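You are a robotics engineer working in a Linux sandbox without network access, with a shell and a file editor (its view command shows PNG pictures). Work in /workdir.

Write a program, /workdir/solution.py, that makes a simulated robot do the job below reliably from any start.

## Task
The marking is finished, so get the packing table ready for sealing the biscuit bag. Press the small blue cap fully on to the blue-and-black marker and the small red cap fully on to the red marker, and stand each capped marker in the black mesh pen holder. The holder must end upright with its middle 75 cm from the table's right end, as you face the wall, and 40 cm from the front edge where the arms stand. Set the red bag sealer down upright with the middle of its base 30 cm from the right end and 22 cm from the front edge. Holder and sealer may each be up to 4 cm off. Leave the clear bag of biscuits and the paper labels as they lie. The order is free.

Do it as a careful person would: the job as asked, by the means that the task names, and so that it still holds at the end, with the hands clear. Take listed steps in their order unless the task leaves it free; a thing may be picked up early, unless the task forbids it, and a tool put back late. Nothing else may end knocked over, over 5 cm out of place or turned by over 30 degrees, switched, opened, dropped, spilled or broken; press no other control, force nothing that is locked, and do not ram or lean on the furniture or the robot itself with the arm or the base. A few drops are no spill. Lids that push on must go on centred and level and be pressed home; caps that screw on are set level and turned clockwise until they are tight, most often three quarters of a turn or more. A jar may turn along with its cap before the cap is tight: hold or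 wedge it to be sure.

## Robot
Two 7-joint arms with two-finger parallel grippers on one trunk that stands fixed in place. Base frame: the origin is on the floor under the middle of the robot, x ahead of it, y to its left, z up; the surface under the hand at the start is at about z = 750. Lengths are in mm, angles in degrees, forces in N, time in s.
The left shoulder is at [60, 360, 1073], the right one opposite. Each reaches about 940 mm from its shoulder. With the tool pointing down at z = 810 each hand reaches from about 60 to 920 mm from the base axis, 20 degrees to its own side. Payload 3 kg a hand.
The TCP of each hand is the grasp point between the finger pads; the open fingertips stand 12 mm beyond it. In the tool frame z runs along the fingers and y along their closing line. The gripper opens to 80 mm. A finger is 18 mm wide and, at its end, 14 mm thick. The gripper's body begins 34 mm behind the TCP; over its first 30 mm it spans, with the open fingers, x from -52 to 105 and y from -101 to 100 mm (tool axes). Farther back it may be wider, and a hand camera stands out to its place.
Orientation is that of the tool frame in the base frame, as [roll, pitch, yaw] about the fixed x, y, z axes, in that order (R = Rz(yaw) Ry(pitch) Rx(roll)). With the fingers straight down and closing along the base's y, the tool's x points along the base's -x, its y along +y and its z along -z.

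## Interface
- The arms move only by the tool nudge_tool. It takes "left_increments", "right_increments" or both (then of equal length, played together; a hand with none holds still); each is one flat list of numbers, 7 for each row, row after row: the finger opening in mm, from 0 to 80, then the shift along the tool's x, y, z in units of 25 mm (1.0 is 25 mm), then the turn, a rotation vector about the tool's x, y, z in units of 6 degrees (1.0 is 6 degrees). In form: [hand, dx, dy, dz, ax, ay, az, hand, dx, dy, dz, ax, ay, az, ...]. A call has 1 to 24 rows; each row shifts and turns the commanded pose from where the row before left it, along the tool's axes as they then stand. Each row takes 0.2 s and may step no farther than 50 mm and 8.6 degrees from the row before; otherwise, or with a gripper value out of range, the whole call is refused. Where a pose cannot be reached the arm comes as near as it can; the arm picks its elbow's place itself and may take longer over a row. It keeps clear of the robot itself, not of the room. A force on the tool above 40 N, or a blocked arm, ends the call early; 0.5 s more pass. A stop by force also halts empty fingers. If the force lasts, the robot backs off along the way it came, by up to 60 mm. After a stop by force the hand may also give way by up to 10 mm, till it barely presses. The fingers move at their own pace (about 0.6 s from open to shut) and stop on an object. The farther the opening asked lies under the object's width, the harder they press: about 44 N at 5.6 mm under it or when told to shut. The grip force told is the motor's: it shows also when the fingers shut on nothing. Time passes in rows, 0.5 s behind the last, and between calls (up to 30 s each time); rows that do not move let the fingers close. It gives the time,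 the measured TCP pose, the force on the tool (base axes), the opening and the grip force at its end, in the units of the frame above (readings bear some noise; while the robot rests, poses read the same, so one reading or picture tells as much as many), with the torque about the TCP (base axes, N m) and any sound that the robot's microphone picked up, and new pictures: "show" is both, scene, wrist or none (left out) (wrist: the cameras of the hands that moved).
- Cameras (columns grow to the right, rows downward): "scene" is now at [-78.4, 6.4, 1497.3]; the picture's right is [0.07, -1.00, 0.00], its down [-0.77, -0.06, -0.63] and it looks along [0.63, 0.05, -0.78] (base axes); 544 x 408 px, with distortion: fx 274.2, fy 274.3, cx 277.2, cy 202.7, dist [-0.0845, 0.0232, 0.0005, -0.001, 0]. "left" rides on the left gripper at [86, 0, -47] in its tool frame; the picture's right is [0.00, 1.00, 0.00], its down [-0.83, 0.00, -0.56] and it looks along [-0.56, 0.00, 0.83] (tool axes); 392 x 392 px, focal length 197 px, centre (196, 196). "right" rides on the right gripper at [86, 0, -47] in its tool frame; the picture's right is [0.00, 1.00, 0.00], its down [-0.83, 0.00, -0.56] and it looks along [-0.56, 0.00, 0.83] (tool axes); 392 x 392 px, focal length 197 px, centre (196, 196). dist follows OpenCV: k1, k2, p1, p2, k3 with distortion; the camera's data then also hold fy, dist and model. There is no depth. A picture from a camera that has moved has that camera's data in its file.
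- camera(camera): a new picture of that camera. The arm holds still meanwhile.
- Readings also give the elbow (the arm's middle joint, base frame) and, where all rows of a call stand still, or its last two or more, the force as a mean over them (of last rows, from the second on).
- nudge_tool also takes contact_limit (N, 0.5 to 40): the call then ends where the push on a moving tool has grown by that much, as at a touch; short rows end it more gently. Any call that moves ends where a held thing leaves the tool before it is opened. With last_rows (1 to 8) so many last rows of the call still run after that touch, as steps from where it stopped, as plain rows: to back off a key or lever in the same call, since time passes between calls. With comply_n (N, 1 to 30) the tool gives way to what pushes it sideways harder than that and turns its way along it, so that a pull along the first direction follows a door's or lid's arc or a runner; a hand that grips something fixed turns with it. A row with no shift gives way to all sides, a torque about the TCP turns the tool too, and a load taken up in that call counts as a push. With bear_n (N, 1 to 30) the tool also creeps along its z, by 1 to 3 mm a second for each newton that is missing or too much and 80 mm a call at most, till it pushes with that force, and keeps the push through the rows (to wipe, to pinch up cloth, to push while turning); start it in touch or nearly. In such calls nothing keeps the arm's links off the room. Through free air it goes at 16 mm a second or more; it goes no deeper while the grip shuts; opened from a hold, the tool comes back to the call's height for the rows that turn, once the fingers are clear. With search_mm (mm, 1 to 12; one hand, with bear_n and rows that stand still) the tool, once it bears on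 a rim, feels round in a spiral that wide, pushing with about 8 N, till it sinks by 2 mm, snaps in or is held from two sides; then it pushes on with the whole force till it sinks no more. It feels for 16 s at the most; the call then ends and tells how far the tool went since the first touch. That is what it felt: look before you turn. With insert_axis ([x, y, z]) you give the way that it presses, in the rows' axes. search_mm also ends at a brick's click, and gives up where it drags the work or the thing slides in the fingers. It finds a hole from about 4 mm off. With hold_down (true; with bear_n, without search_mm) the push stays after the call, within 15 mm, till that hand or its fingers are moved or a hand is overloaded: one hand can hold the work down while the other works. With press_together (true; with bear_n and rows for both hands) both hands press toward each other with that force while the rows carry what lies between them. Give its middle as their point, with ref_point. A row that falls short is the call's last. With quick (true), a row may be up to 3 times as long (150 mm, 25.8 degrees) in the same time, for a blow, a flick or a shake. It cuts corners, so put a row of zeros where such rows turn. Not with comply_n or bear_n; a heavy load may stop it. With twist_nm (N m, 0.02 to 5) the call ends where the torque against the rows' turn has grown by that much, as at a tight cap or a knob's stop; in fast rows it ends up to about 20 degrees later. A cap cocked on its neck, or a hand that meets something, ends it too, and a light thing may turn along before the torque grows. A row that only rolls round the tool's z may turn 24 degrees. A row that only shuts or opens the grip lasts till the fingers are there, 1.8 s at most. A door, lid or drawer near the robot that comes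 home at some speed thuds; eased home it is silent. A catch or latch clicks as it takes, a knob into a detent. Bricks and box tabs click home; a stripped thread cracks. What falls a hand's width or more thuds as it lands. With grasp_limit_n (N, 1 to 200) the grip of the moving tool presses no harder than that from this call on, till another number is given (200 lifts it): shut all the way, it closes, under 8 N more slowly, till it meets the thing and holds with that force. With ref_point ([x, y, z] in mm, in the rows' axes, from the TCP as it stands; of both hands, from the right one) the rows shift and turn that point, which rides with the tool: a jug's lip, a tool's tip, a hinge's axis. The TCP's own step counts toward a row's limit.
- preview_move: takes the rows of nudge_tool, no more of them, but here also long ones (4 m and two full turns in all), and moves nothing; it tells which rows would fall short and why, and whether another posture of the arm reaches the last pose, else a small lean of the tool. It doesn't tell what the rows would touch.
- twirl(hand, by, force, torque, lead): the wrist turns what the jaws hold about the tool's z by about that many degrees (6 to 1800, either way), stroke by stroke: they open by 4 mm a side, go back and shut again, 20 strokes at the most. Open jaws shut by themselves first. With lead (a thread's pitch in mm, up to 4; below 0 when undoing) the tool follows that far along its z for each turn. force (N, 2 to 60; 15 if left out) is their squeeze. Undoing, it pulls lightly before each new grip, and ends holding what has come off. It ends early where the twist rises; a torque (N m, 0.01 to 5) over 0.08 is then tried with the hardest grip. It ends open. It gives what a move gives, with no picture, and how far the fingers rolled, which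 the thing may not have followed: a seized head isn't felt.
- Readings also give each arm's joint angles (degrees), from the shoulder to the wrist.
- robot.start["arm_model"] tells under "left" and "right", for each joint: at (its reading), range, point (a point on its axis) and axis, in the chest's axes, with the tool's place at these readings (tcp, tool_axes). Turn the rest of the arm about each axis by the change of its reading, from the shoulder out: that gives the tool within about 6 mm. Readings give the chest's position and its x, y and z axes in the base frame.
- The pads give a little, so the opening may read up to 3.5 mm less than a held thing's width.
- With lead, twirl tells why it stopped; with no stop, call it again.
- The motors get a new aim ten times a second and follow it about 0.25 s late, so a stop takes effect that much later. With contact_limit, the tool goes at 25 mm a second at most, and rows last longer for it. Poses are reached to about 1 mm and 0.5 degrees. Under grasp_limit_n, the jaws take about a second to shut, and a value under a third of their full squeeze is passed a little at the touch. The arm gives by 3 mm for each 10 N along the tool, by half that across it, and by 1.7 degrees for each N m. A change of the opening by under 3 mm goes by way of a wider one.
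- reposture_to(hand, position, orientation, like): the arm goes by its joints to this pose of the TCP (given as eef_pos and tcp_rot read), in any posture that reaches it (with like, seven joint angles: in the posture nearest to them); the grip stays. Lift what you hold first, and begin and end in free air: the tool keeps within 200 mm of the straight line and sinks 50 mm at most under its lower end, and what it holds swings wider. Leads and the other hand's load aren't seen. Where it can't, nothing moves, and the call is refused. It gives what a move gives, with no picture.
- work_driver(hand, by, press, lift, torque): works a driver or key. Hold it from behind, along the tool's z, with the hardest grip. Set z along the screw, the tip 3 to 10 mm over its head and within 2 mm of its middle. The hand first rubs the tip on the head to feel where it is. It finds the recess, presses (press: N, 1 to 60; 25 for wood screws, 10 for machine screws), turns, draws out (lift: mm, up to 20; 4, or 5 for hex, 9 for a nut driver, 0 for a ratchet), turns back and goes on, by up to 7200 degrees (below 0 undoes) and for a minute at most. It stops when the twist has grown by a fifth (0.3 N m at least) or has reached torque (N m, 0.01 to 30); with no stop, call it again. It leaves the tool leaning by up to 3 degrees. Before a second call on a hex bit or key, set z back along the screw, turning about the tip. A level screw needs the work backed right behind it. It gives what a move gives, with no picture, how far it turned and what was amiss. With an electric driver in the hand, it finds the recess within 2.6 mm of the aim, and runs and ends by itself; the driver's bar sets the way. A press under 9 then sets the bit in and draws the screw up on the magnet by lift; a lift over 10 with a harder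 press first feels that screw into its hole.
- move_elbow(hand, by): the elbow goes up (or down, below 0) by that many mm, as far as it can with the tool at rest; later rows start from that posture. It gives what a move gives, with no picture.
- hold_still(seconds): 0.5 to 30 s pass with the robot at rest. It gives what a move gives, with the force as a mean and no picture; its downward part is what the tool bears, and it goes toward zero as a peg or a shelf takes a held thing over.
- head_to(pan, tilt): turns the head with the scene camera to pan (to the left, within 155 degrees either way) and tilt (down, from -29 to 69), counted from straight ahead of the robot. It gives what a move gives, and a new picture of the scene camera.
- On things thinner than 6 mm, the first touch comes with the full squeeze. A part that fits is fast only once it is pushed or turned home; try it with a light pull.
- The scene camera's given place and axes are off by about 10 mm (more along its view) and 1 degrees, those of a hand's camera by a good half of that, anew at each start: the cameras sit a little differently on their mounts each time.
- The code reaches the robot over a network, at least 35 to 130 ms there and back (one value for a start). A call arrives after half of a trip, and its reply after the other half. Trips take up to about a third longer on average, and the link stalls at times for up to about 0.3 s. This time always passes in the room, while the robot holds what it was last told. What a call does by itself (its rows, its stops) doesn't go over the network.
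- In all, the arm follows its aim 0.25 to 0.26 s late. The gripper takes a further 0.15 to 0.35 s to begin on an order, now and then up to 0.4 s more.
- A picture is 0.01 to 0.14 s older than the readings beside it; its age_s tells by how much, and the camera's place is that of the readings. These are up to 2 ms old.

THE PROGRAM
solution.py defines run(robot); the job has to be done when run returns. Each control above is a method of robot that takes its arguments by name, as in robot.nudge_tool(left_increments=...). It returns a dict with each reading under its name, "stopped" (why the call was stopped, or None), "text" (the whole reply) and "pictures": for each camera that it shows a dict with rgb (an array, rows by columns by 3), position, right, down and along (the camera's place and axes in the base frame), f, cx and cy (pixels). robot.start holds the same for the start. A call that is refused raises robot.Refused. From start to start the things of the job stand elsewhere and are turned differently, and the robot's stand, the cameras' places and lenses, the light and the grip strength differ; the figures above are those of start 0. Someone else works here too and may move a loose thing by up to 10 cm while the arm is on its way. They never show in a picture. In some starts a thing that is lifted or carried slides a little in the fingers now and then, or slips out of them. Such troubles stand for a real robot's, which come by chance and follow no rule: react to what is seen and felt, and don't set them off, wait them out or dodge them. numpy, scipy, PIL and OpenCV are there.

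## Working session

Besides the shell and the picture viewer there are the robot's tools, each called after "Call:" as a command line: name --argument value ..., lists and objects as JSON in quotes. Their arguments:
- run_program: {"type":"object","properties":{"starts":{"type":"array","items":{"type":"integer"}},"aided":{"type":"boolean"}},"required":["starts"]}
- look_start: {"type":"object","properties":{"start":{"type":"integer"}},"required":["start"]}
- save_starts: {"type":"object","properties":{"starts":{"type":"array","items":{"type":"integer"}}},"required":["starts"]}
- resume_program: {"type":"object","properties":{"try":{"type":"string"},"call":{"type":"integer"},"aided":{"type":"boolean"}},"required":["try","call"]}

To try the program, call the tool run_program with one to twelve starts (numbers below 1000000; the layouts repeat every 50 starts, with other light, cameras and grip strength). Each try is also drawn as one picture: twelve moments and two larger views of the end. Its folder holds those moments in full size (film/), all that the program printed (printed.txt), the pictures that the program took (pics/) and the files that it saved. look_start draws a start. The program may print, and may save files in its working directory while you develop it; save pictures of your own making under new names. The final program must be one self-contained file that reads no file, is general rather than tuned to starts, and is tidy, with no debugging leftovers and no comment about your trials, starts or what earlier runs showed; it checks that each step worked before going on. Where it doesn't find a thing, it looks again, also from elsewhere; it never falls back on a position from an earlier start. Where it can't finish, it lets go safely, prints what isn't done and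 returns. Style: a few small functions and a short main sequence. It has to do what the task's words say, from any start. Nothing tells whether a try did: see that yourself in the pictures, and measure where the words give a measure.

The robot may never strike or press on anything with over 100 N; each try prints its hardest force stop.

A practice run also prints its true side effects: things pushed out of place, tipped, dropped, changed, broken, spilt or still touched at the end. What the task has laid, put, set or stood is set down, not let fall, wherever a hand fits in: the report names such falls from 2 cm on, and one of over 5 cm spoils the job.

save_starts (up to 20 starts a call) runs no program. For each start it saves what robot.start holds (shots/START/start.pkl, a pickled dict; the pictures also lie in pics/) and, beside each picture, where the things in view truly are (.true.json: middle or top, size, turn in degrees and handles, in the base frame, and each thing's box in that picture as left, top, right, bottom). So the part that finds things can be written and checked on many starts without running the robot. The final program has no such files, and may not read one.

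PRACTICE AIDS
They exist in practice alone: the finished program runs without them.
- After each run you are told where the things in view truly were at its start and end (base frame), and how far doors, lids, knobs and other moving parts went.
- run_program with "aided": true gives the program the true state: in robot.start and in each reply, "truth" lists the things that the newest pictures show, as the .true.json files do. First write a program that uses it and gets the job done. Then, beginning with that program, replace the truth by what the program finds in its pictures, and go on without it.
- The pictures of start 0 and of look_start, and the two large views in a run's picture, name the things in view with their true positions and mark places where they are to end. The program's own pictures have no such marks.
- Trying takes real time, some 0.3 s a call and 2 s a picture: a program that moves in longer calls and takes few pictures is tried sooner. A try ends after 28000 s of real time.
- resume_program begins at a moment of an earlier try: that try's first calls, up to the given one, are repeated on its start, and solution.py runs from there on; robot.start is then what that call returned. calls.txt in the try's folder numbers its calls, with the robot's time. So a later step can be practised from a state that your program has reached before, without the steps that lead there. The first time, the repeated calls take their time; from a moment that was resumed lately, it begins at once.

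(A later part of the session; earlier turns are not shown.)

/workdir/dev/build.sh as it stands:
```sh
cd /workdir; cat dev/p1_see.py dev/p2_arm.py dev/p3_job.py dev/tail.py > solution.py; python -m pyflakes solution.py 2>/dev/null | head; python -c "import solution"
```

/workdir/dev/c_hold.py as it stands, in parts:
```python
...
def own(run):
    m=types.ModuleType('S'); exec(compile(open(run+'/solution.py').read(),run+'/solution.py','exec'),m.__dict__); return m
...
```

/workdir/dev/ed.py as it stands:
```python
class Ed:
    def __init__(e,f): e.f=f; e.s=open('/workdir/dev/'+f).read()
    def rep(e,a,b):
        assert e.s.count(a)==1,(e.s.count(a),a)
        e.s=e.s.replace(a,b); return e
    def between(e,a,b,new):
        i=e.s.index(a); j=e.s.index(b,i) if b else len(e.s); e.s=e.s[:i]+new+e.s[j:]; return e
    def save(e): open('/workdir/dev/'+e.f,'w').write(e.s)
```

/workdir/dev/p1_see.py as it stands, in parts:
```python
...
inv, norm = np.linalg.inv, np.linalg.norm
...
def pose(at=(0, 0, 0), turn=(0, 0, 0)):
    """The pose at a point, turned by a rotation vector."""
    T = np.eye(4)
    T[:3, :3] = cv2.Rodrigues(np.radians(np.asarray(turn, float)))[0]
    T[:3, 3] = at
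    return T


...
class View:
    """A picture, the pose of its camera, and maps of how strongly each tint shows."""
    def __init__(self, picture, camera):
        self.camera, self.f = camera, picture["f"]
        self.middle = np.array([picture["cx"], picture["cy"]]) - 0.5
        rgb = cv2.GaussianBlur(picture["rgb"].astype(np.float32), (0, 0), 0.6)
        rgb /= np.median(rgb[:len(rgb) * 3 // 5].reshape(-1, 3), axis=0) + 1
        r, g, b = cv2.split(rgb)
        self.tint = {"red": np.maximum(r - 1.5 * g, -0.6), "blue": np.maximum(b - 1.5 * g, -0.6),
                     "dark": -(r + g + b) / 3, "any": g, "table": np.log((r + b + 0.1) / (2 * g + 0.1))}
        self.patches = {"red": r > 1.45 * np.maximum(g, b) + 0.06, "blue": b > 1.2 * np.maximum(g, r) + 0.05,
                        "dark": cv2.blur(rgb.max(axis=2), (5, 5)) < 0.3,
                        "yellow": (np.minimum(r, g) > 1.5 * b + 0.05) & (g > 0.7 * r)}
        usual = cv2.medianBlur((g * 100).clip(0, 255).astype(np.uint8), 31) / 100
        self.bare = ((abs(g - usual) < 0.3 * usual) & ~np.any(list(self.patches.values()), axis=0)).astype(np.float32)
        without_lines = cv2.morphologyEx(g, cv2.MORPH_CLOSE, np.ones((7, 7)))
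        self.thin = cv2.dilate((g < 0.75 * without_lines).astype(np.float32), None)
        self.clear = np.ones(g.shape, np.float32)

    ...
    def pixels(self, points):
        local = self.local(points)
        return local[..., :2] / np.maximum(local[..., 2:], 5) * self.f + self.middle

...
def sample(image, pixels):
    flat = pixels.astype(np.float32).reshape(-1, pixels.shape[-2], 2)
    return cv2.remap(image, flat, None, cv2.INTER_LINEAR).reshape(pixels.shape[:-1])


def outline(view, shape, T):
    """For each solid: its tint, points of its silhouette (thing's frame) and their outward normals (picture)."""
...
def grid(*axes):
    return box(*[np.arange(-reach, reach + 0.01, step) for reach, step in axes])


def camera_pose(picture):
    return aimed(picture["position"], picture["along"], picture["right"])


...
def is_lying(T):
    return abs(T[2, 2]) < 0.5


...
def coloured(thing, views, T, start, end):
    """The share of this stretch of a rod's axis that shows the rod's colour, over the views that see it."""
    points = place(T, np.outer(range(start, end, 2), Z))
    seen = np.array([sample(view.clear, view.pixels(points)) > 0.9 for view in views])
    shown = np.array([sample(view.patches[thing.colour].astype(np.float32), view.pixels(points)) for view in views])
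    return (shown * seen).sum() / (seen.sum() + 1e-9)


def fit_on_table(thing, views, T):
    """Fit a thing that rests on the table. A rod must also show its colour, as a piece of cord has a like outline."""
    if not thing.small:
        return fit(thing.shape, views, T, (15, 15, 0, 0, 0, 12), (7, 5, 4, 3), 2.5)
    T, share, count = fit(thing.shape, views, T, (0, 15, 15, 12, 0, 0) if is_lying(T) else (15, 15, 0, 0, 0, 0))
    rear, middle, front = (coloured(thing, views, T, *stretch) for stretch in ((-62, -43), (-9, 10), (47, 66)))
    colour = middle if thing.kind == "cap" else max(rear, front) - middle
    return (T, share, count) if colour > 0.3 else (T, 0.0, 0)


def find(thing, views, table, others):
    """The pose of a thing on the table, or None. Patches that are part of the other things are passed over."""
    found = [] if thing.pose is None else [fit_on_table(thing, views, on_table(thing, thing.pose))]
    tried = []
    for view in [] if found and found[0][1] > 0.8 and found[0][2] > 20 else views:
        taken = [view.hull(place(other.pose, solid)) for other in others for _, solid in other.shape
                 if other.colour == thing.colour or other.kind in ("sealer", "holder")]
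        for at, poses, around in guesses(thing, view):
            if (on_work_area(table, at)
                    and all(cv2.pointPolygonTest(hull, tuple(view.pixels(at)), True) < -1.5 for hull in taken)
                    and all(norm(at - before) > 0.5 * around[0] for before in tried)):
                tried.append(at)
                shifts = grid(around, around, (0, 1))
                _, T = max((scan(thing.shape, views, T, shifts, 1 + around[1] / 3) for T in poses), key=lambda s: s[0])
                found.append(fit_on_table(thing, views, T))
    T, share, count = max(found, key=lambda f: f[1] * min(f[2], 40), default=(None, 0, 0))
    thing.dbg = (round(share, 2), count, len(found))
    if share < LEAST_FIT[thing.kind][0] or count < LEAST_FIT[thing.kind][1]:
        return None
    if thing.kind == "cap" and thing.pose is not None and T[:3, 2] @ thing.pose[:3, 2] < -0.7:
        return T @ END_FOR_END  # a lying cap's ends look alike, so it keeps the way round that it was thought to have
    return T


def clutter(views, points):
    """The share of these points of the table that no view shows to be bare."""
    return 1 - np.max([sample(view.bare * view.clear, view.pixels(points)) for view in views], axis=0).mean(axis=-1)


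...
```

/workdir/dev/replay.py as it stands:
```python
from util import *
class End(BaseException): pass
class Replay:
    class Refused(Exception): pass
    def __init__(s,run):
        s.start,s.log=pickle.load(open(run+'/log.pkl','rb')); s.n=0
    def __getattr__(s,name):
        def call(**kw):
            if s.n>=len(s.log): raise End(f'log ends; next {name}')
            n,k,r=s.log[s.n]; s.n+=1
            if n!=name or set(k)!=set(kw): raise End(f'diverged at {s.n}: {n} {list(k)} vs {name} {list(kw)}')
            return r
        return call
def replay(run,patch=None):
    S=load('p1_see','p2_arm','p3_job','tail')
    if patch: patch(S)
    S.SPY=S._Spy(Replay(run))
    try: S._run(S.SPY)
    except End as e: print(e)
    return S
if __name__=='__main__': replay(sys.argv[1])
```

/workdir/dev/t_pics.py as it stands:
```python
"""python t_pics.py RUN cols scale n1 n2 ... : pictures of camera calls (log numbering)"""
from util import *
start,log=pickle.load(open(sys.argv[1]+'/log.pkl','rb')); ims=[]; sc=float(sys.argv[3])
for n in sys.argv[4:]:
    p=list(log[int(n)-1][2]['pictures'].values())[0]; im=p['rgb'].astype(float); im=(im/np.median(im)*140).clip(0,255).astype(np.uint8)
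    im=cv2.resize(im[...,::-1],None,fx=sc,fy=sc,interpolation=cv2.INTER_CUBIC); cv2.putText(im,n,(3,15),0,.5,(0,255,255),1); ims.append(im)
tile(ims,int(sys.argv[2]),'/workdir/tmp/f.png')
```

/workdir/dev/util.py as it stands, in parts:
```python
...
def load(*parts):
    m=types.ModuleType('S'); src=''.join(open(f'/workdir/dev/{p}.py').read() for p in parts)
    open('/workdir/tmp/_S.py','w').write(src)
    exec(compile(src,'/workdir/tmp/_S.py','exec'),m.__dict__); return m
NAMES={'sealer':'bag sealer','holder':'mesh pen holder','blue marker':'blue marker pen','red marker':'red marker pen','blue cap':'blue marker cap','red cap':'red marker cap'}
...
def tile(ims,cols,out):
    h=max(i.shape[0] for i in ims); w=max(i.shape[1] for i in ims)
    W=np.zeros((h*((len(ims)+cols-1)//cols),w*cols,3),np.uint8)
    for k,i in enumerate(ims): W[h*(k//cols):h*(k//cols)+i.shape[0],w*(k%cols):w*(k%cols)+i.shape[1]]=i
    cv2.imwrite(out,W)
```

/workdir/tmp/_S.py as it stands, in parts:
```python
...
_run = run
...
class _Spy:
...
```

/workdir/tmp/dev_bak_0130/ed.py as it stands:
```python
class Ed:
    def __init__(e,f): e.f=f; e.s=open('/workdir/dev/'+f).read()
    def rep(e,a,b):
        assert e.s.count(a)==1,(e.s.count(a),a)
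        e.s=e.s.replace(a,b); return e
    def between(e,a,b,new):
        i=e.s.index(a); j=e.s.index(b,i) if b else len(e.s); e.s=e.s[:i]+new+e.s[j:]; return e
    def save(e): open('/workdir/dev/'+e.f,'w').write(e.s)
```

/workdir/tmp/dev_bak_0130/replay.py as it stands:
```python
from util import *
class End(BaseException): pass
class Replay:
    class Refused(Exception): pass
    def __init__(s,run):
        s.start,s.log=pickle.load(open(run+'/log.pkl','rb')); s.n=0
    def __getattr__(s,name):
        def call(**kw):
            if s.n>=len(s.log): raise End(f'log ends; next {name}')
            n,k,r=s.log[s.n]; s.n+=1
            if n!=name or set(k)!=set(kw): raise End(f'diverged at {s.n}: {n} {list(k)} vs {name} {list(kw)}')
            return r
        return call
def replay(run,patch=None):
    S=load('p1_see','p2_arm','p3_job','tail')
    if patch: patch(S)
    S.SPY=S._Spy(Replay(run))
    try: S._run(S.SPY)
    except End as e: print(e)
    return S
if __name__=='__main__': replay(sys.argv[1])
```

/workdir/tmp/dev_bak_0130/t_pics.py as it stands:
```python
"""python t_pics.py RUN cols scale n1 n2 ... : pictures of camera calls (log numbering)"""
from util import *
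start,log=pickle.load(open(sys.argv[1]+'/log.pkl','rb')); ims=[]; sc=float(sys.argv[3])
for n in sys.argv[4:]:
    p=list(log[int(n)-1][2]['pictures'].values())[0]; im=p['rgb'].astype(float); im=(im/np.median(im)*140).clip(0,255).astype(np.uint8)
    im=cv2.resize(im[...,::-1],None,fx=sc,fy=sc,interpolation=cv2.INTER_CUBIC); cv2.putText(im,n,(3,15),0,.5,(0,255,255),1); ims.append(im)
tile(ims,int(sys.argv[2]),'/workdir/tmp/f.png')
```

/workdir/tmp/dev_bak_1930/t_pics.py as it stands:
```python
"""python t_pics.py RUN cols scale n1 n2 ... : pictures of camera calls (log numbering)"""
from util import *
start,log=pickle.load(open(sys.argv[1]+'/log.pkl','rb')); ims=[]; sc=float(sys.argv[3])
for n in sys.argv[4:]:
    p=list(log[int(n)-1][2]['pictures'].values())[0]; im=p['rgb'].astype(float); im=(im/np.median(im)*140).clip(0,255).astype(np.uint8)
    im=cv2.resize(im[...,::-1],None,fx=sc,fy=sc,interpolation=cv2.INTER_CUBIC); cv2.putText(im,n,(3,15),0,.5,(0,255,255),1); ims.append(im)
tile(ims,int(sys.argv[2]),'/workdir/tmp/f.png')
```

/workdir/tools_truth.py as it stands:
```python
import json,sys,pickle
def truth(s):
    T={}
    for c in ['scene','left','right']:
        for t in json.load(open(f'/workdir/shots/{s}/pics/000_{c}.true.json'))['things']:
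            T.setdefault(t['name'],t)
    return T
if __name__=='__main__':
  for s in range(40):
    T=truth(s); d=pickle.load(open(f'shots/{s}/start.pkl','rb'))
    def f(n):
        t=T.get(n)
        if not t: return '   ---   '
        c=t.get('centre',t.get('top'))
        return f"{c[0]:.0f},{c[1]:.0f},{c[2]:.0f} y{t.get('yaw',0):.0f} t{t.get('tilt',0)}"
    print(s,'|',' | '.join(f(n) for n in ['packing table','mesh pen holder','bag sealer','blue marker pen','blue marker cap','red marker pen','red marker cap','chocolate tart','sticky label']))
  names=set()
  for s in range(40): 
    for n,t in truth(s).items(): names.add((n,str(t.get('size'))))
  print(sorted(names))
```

View /workdir/tmp/f.png

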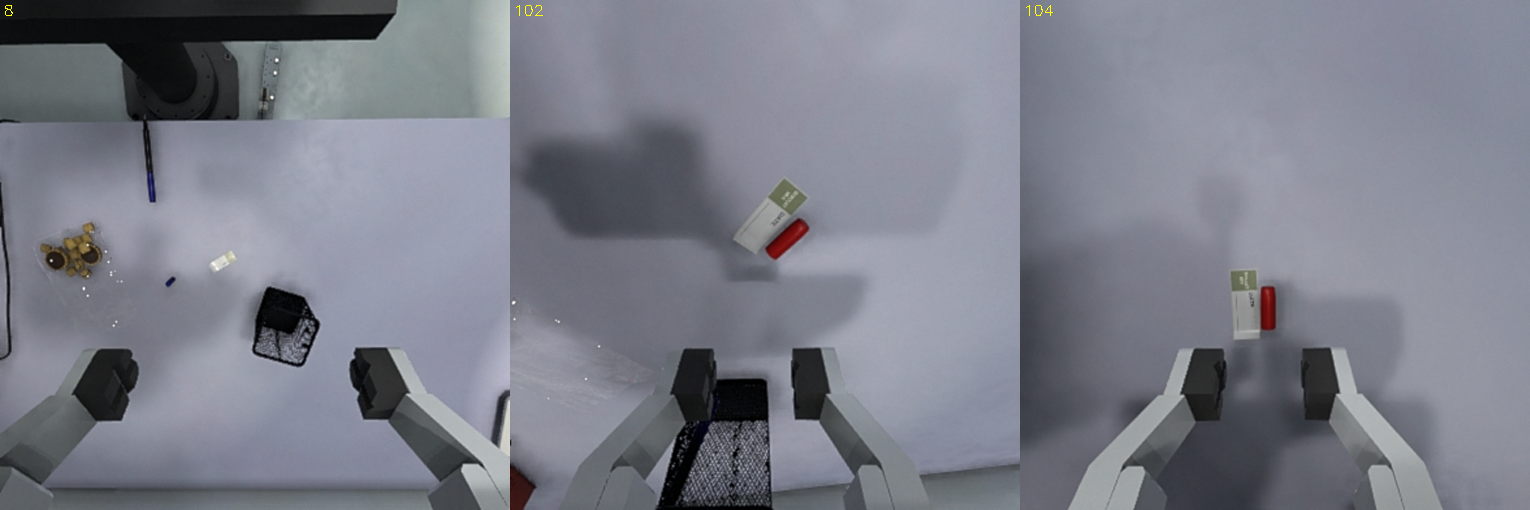

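```bash
cd /workdir/dev; export OMP_NUM_THREADS=1 OPENBLAS_NUM_THREADS=1; cat > t_cand.py <<'E'
from c_hold import *
run=sys.argv[1]; name=sys.argv[2]; b=int(sys.argv[3])
S=own(run); ft=S.fit_on_table
def fit(thing,views,T):
    if len(S.SPY.log)>b: raise End('stop')
    r=ft(thing,views,T)
    if thing.name==name: print(len(S.SPY.log),r[0][:3,3],'lying' if S.is_lying(r[0]) else 'standing',round(r[1],2),r[2],[round(S.coloured(thing,[v],r[0],-9,10),1) for v in views])
    return r
S.fit_on_table=fit; S.DBG=lambda *a:None; S.SPY=S._Spy(Replay(run))
try: S._run(S.SPY)
except End as e: print(e)
E
python t_cand.py ../runs/034_start998106 'red cap' 90 | sed 's/np.float64//g'; python t_pics.py ../runs/034_start998106 3 1 2 4 6 85 87 89
```

```text
8 [ 523.3 -149.2  763.5] standing 0.65 26 [(0.9), (1.0), (0.0), (0.0)]
8 [ 525.1 -143.1  754.9] lying 0.53 32 [(0.8), (0.5), (0.0), (0.0)]
8 [ 523.3 -149.2  763.5] standing 0.65 26 [(0.9), (1.0), (0.0), (0.0)]
8 [ 525.3 -142.6  754.9] lying 0.52 31 [(0.8), (0.5), (0.0), (0.0)]
8 [ 523.3 -149.2  763.5] standing 0.65 26 [(0.9), (1.0), (0.0), (0.0)]
8 [ 525.3 -142.9  754.9] lying 0.5 30 [(0.8), (0.5), (0.0), (0.0)]
85 [ 522.9 -143.6  754.9] lying 0.48 20 [(0.5)]
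85 [ 520.8 -150.6  763.5] standing 1.0 38 [(1.0)]
85 [ 429.7 -686.   763.5] standing 0.56 5 [(1.0)]
85 [ 518.  -158.   754.9] lying 1.0 39 [(1.0)]
87 [ 517.1 -158.7  754.9] lying 0.77 34 [(1.0)]
87 [ 520.7 -150.7  763.5] standing 1.0 39 [(1.0)]
87 [ 436.7 -642.5  763.5] standing 0.0 0 [(0.1)]
87 [ 517.2 -158.1  754.9] lying 0.82 36 [(1.0)]
89 [ 520.6 -149.9  763.5] standing 1.0 37 [(1.0)]
stop
```

View /workdir/tmp/f.png

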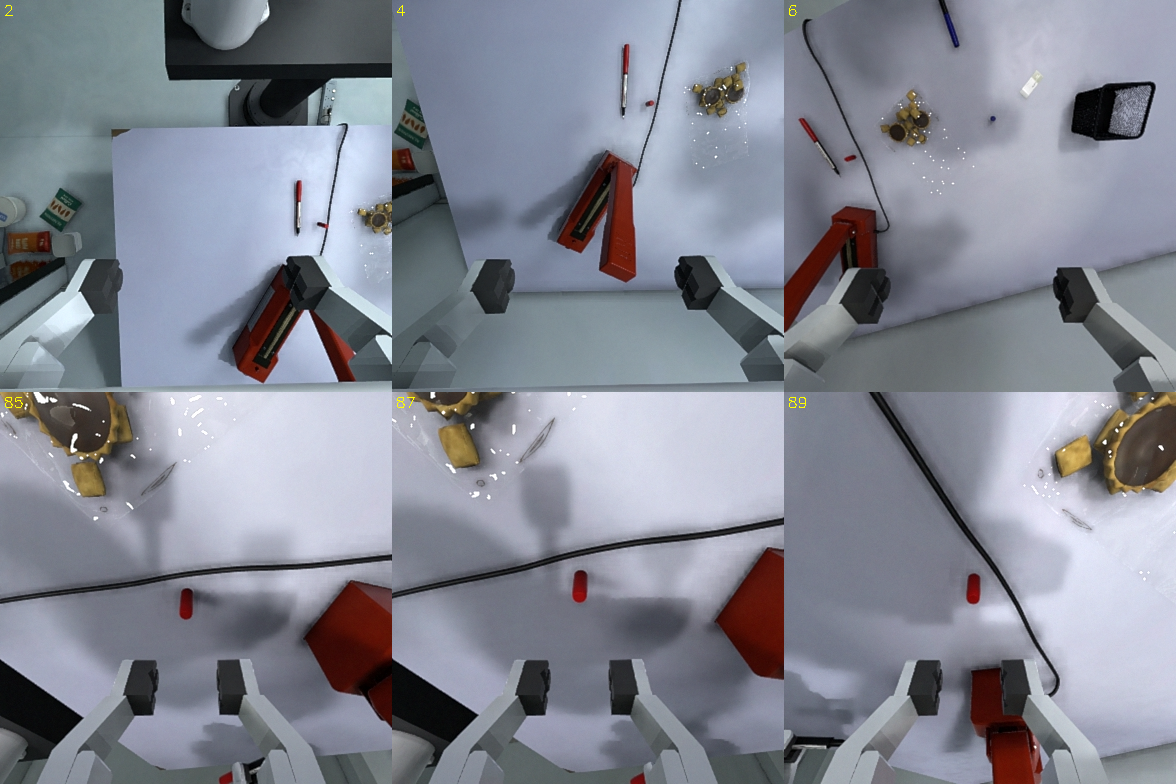

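```bash
cd /workdir/dev; export OMP_NUM_THREADS=1 OPENBLAS_NUM_THREADS=1; python - <<'E'
from ed import Ed
e=Ed('p1_see.py')
e.between('def fit_on_table(','def find(thing','''def has_its_colour(thing, view, T):
    """Whether a rod is coloured where it should be, unlike a piece of cord with much the same outline."""
    rear, middle, front = (coloured(thing, [view], T, *stretch) for stretch in ((-62, -43), (-9, 10), (47, 66)))
    return (middle if thing.kind == "cap" else max(rear, front) - middle) > 0.6


def fit_on_table(thing, views, T):
    if not thing.small:
        return fit(thing.shape, views, T, (15, 15, 0, 0, 0, 12), (7, 5, 4, 3), 2.5)
    T, share, count = fit(thing.shape, views, T, (0, 15, 15, 12, 0, 0) if is_lying(T) else (15, 15, 0, 0, 0, 0))
    return (T, share, count) if any(has_its_colour(thing, view, T) for view in views) else (T, 0.0, 0)


''')
e.rep("key=lambda f: f[1] * min(f[2], 40), default","key=lambda f: f[1] ** 2 * min(f[2], 40), default")
e.save()
E
python - <<'E'
import pickle
D=sum((pickle.load(open(f'/workdir/tmp/{n}.pkl','rb')) for n in ('col0','col1','colf0','colf1')),[])
for kind,f in (('cap',lambda d:max(d['each'])),('marker',lambda d:max(a-b for a,b in d['each']))):
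    L=sorted((round(f(d),2),d['run'][4:],d['n'],d['views']) for d in D if d['name'] in ('red '+kind,'blue '+kind))
    print(kind,'false',[x[0] for x in L if '9925' in x[1] and x[2]>130],'true',[x for x in L if not('9925' in x[1] and x[2]>130)][:5])
E
cat > t_stand.py <<'E'
"""first surveys with the present code: errors, and the score of a lying cap against the standing one"""
from replay import *
class Done(BaseException): pass
def go(run):
    s=int(run.split('start')[-1])%50
    S=load('p1_see','p2_arm','p3_job','tail'); T=truth(s); c=np.array(T['packing table']['top'])-[340,670,0]
    W={n:np.array(T[NAMES[n]]['centre'][:2]) for n in ('sealer','holder')}
    for n,p in (('red marker',(185,420)),('blue marker',(55,750)),('red cap',(220,470)),('blue cap',(250,770))): W[n]=c[:2]+p
    ft=S.fit_on_table; C={}
    def fit(thing,views,T):
        r=ft(thing,views,T); C.setdefault(thing.name,[]).append((S.is_lying(r[0]),r[1],min(r[2],40))); return r
    def do(cell,thing):
        e=max(float(S.norm(cell.things[n].pose[:2,3]-W[n])) for n in W)
        rat=[[round(max([s**p*k for l,s,k in C[n] if l],default=0)/max(s**p*k for l,s,k in C[n] if not l),2) for p in (1,2)] for n in ('red cap','blue cap')]
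        lab=c+[220,857,0]; ring=S.grid((32,4),(32,4),(0,1))
        print(run[12:],round(e),np.ravel(rat).tolist(),*[round(float(S.clutter(cell.views,p+ring)),2) for p in (lab,c+[120,600,0],c+[300,880,0],c+[120,880,0])],flush=True); raise Done
    S.do=do; S.fit_on_table=fit; S.DBG=lambda *a:None; S.SPY=S._Spy(Replay(run))
    try: S._run(S.SPY)
    except Done: pass
    except End as e: print(run,e)
runs=[r for g in sys.argv[3:] for r in sorted(glob.glob(g))]
for run in runs[int(sys.argv[1])::int(sys.argv[2])]: go(run)
E
python - <<'E'
from ed import Ed
e=Ed('p1_see.py')
e.rep('''        self.bare = ((abs(g - usual) < 0.3 * usual) & ~np.any(list(self.patches.values()), axis=0)).astype(np.float32)
''','''        plain = (abs(g - usual) < 0.3 * usual) & (self.tint["table"] > -0.06)
        self.bare = (plain & ~np.any(list(self.patches.values()), axis=0)).astype(np.float32)
''').save()
E
for k in 0 1; do timeout 560 python t_stand.py $k 2 '../runs/03[0-4]_*' '../runs/02[89]_*' > ../tmp/s$k.txt 2>&1 & done; wait; cat ../tmp/s0.txt ../tmp/s1.txt | python -c "
import sys,re,numpy as np
R=[]
for l in sys.stdin:
    try: R.append((l.split()[0],[float(x) for x in re.findall(r'[-\d.]+',l.split(' ',1)[1])]))
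    except Exception: print(l)
A=np.array([r[1] for r in R if len(r[1])==9]); print(len(R),len(A)); np.set_printoptions(precision=2,suppress=True,linewidth=150)
print('cols: err, red p1,p2, blue p1,p2, label, bare x3'); print(np.percentile(A,[0,10,50,90,97,100],axis=0))
"
```

```text
cap false [0.34, 0.47, 0.53, 0.56, 0.58, 0.66, 0.69] true [(0.8, 'start77', 8, 4), (0.88, 'start89', 8, 4), (0.91, 'start89', 8, 4), (0.93, 'start50', 8, 4), (0.93, 'start64', 8, 4)]
marker false [0.0, 0.0, 0.0, 0.0, 0.0, 0.0, 0.0, 0.0, 0.04, 0.04, 0.1, 0.47] true [(0.0, 'start52', 94, 4), (0.99, 'start64', 8, 4), (1.0, 'start10', 8, 4), (1.0, 'start10', 8, 4), (1.0, 'start10028', 8, 4)]
70 70
cols: err, red p1,p2, blue p1,p2, label, bare x3
[[1.   0.36 0.19 0.   0.   0.   0.   0.   0.  ]
 [2.   0.45 0.27 0.28 0.13 0.01 0.   0.   0.  ]
 [4.   0.57 0.37 0.37 0.19 0.03 0.   0.07 0.  ]
 [6.   0.72 0.55 0.5  0.31 0.04 0.   0.55 0.  ]
 [7.   0.92 0.8  0.68 0.49 0.05 0.   0.63 0.  ]
 [8.   1.16 1.14 1.82 2.02 0.05 0.   0.8  0.  ]]
```

```bash
cd /workdir/dev; export OMP_NUM_THREADS=1 OPENBLAS_NUM_THREADS=1; cat ../tmp/s0.txt ../tmp/s1.txt | awk -F'[][,]' '$3>0.75 || $5>0.45' ; python - <<'E'
from util import *
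S=load('p1_see'); ims=[]
for run in ('034_start998106','032_start9925','031_start88','033_start523854','029_start61','030_start77'):
    start,log=pickle.load(open(f'../runs/{run}/log.pkl','rb')); s=int(run.split('start')[-1])%50
    c=np.array(truth(s)['packing table']['top'])-[340,670,0]; row=[]
    for n in (4,6,8):
        p=list(log[n-1][2]['pictures'].values())[0]; v=S.View(p,S.camera_pose(p))
        pts=c+np.stack(np.broadcast_arrays(np.arange(340,40,-2.)[:,None],np.arange(940,300,-2.)[None,:],0.),-1)
        px=v.pixels(pts).astype(np.float32); im=cv2.remap(p['rgb'],px,None,cv2.INTER_LINEAR).astype(float); im=(im/np.percentile(im,70)*150).clip(0,255).astype(np.uint8)[...,::-1].copy()
        im[(S.sample(v.bare,px)<.5)&(S.sample(v.clear,px)>.5)]=(0,255,255); ims.append(im)
tile(ims,3,'/workdir/tmp/f.png')
E
```

```text
start332581 7 [0.61, 0.45, 0.69, 0.5] 0.03 0.0 0.05 0.0
start77 4 [1.16, 1.14, 0.51, 0.31] 0.0 0.0 0.55 0.0
start89 6 [0.75, 0.59, 0.7, 0.53] 0.02 0.0 0.14 0.0
start893488 5 [0.93, 0.81, 1.82, 2.02] 0.05 0.0 0.0 0.0
start998106 6 [1.01, 0.83, 0.45, 0.24] 0.01 0.0 0.0 0.0
```

View /workdir/tmp/f.png

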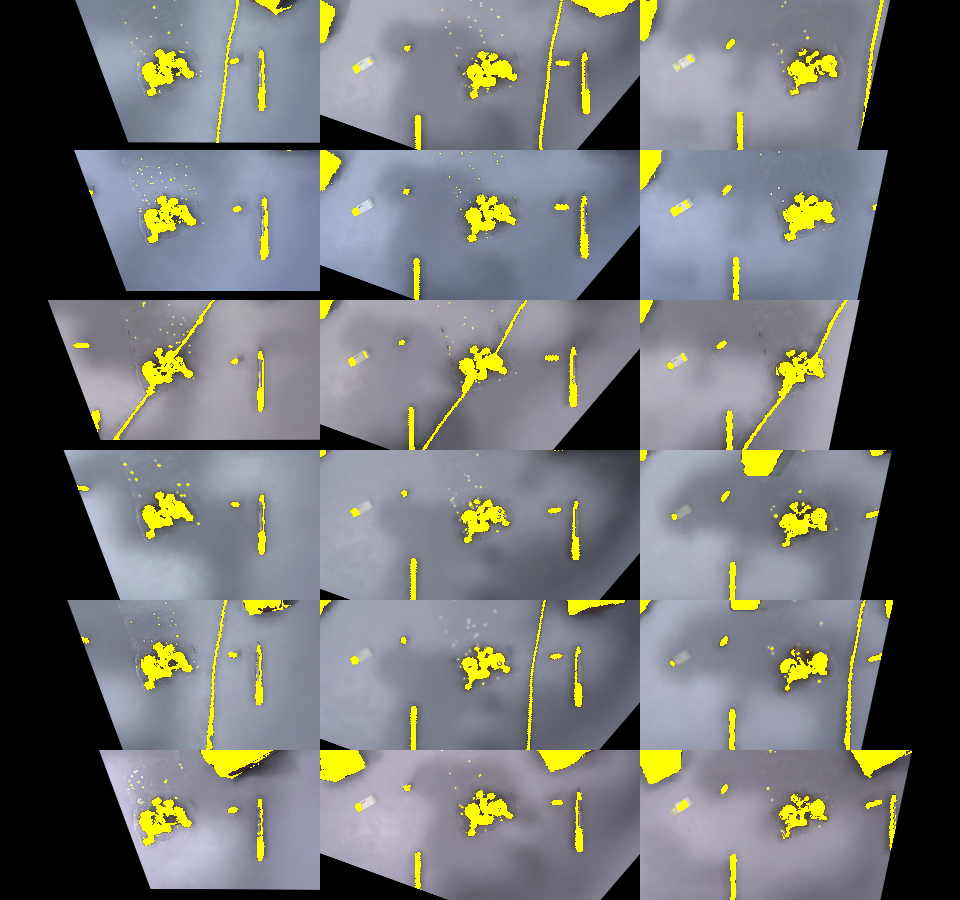

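```bash
cd /workdir; wc -l dev/p*.py
```

```text
  489 dev/p1_see.py
  235 dev/p2_arm.py
  596 dev/p3_job.py
   17 dev/padfit.py
 1337 total
```

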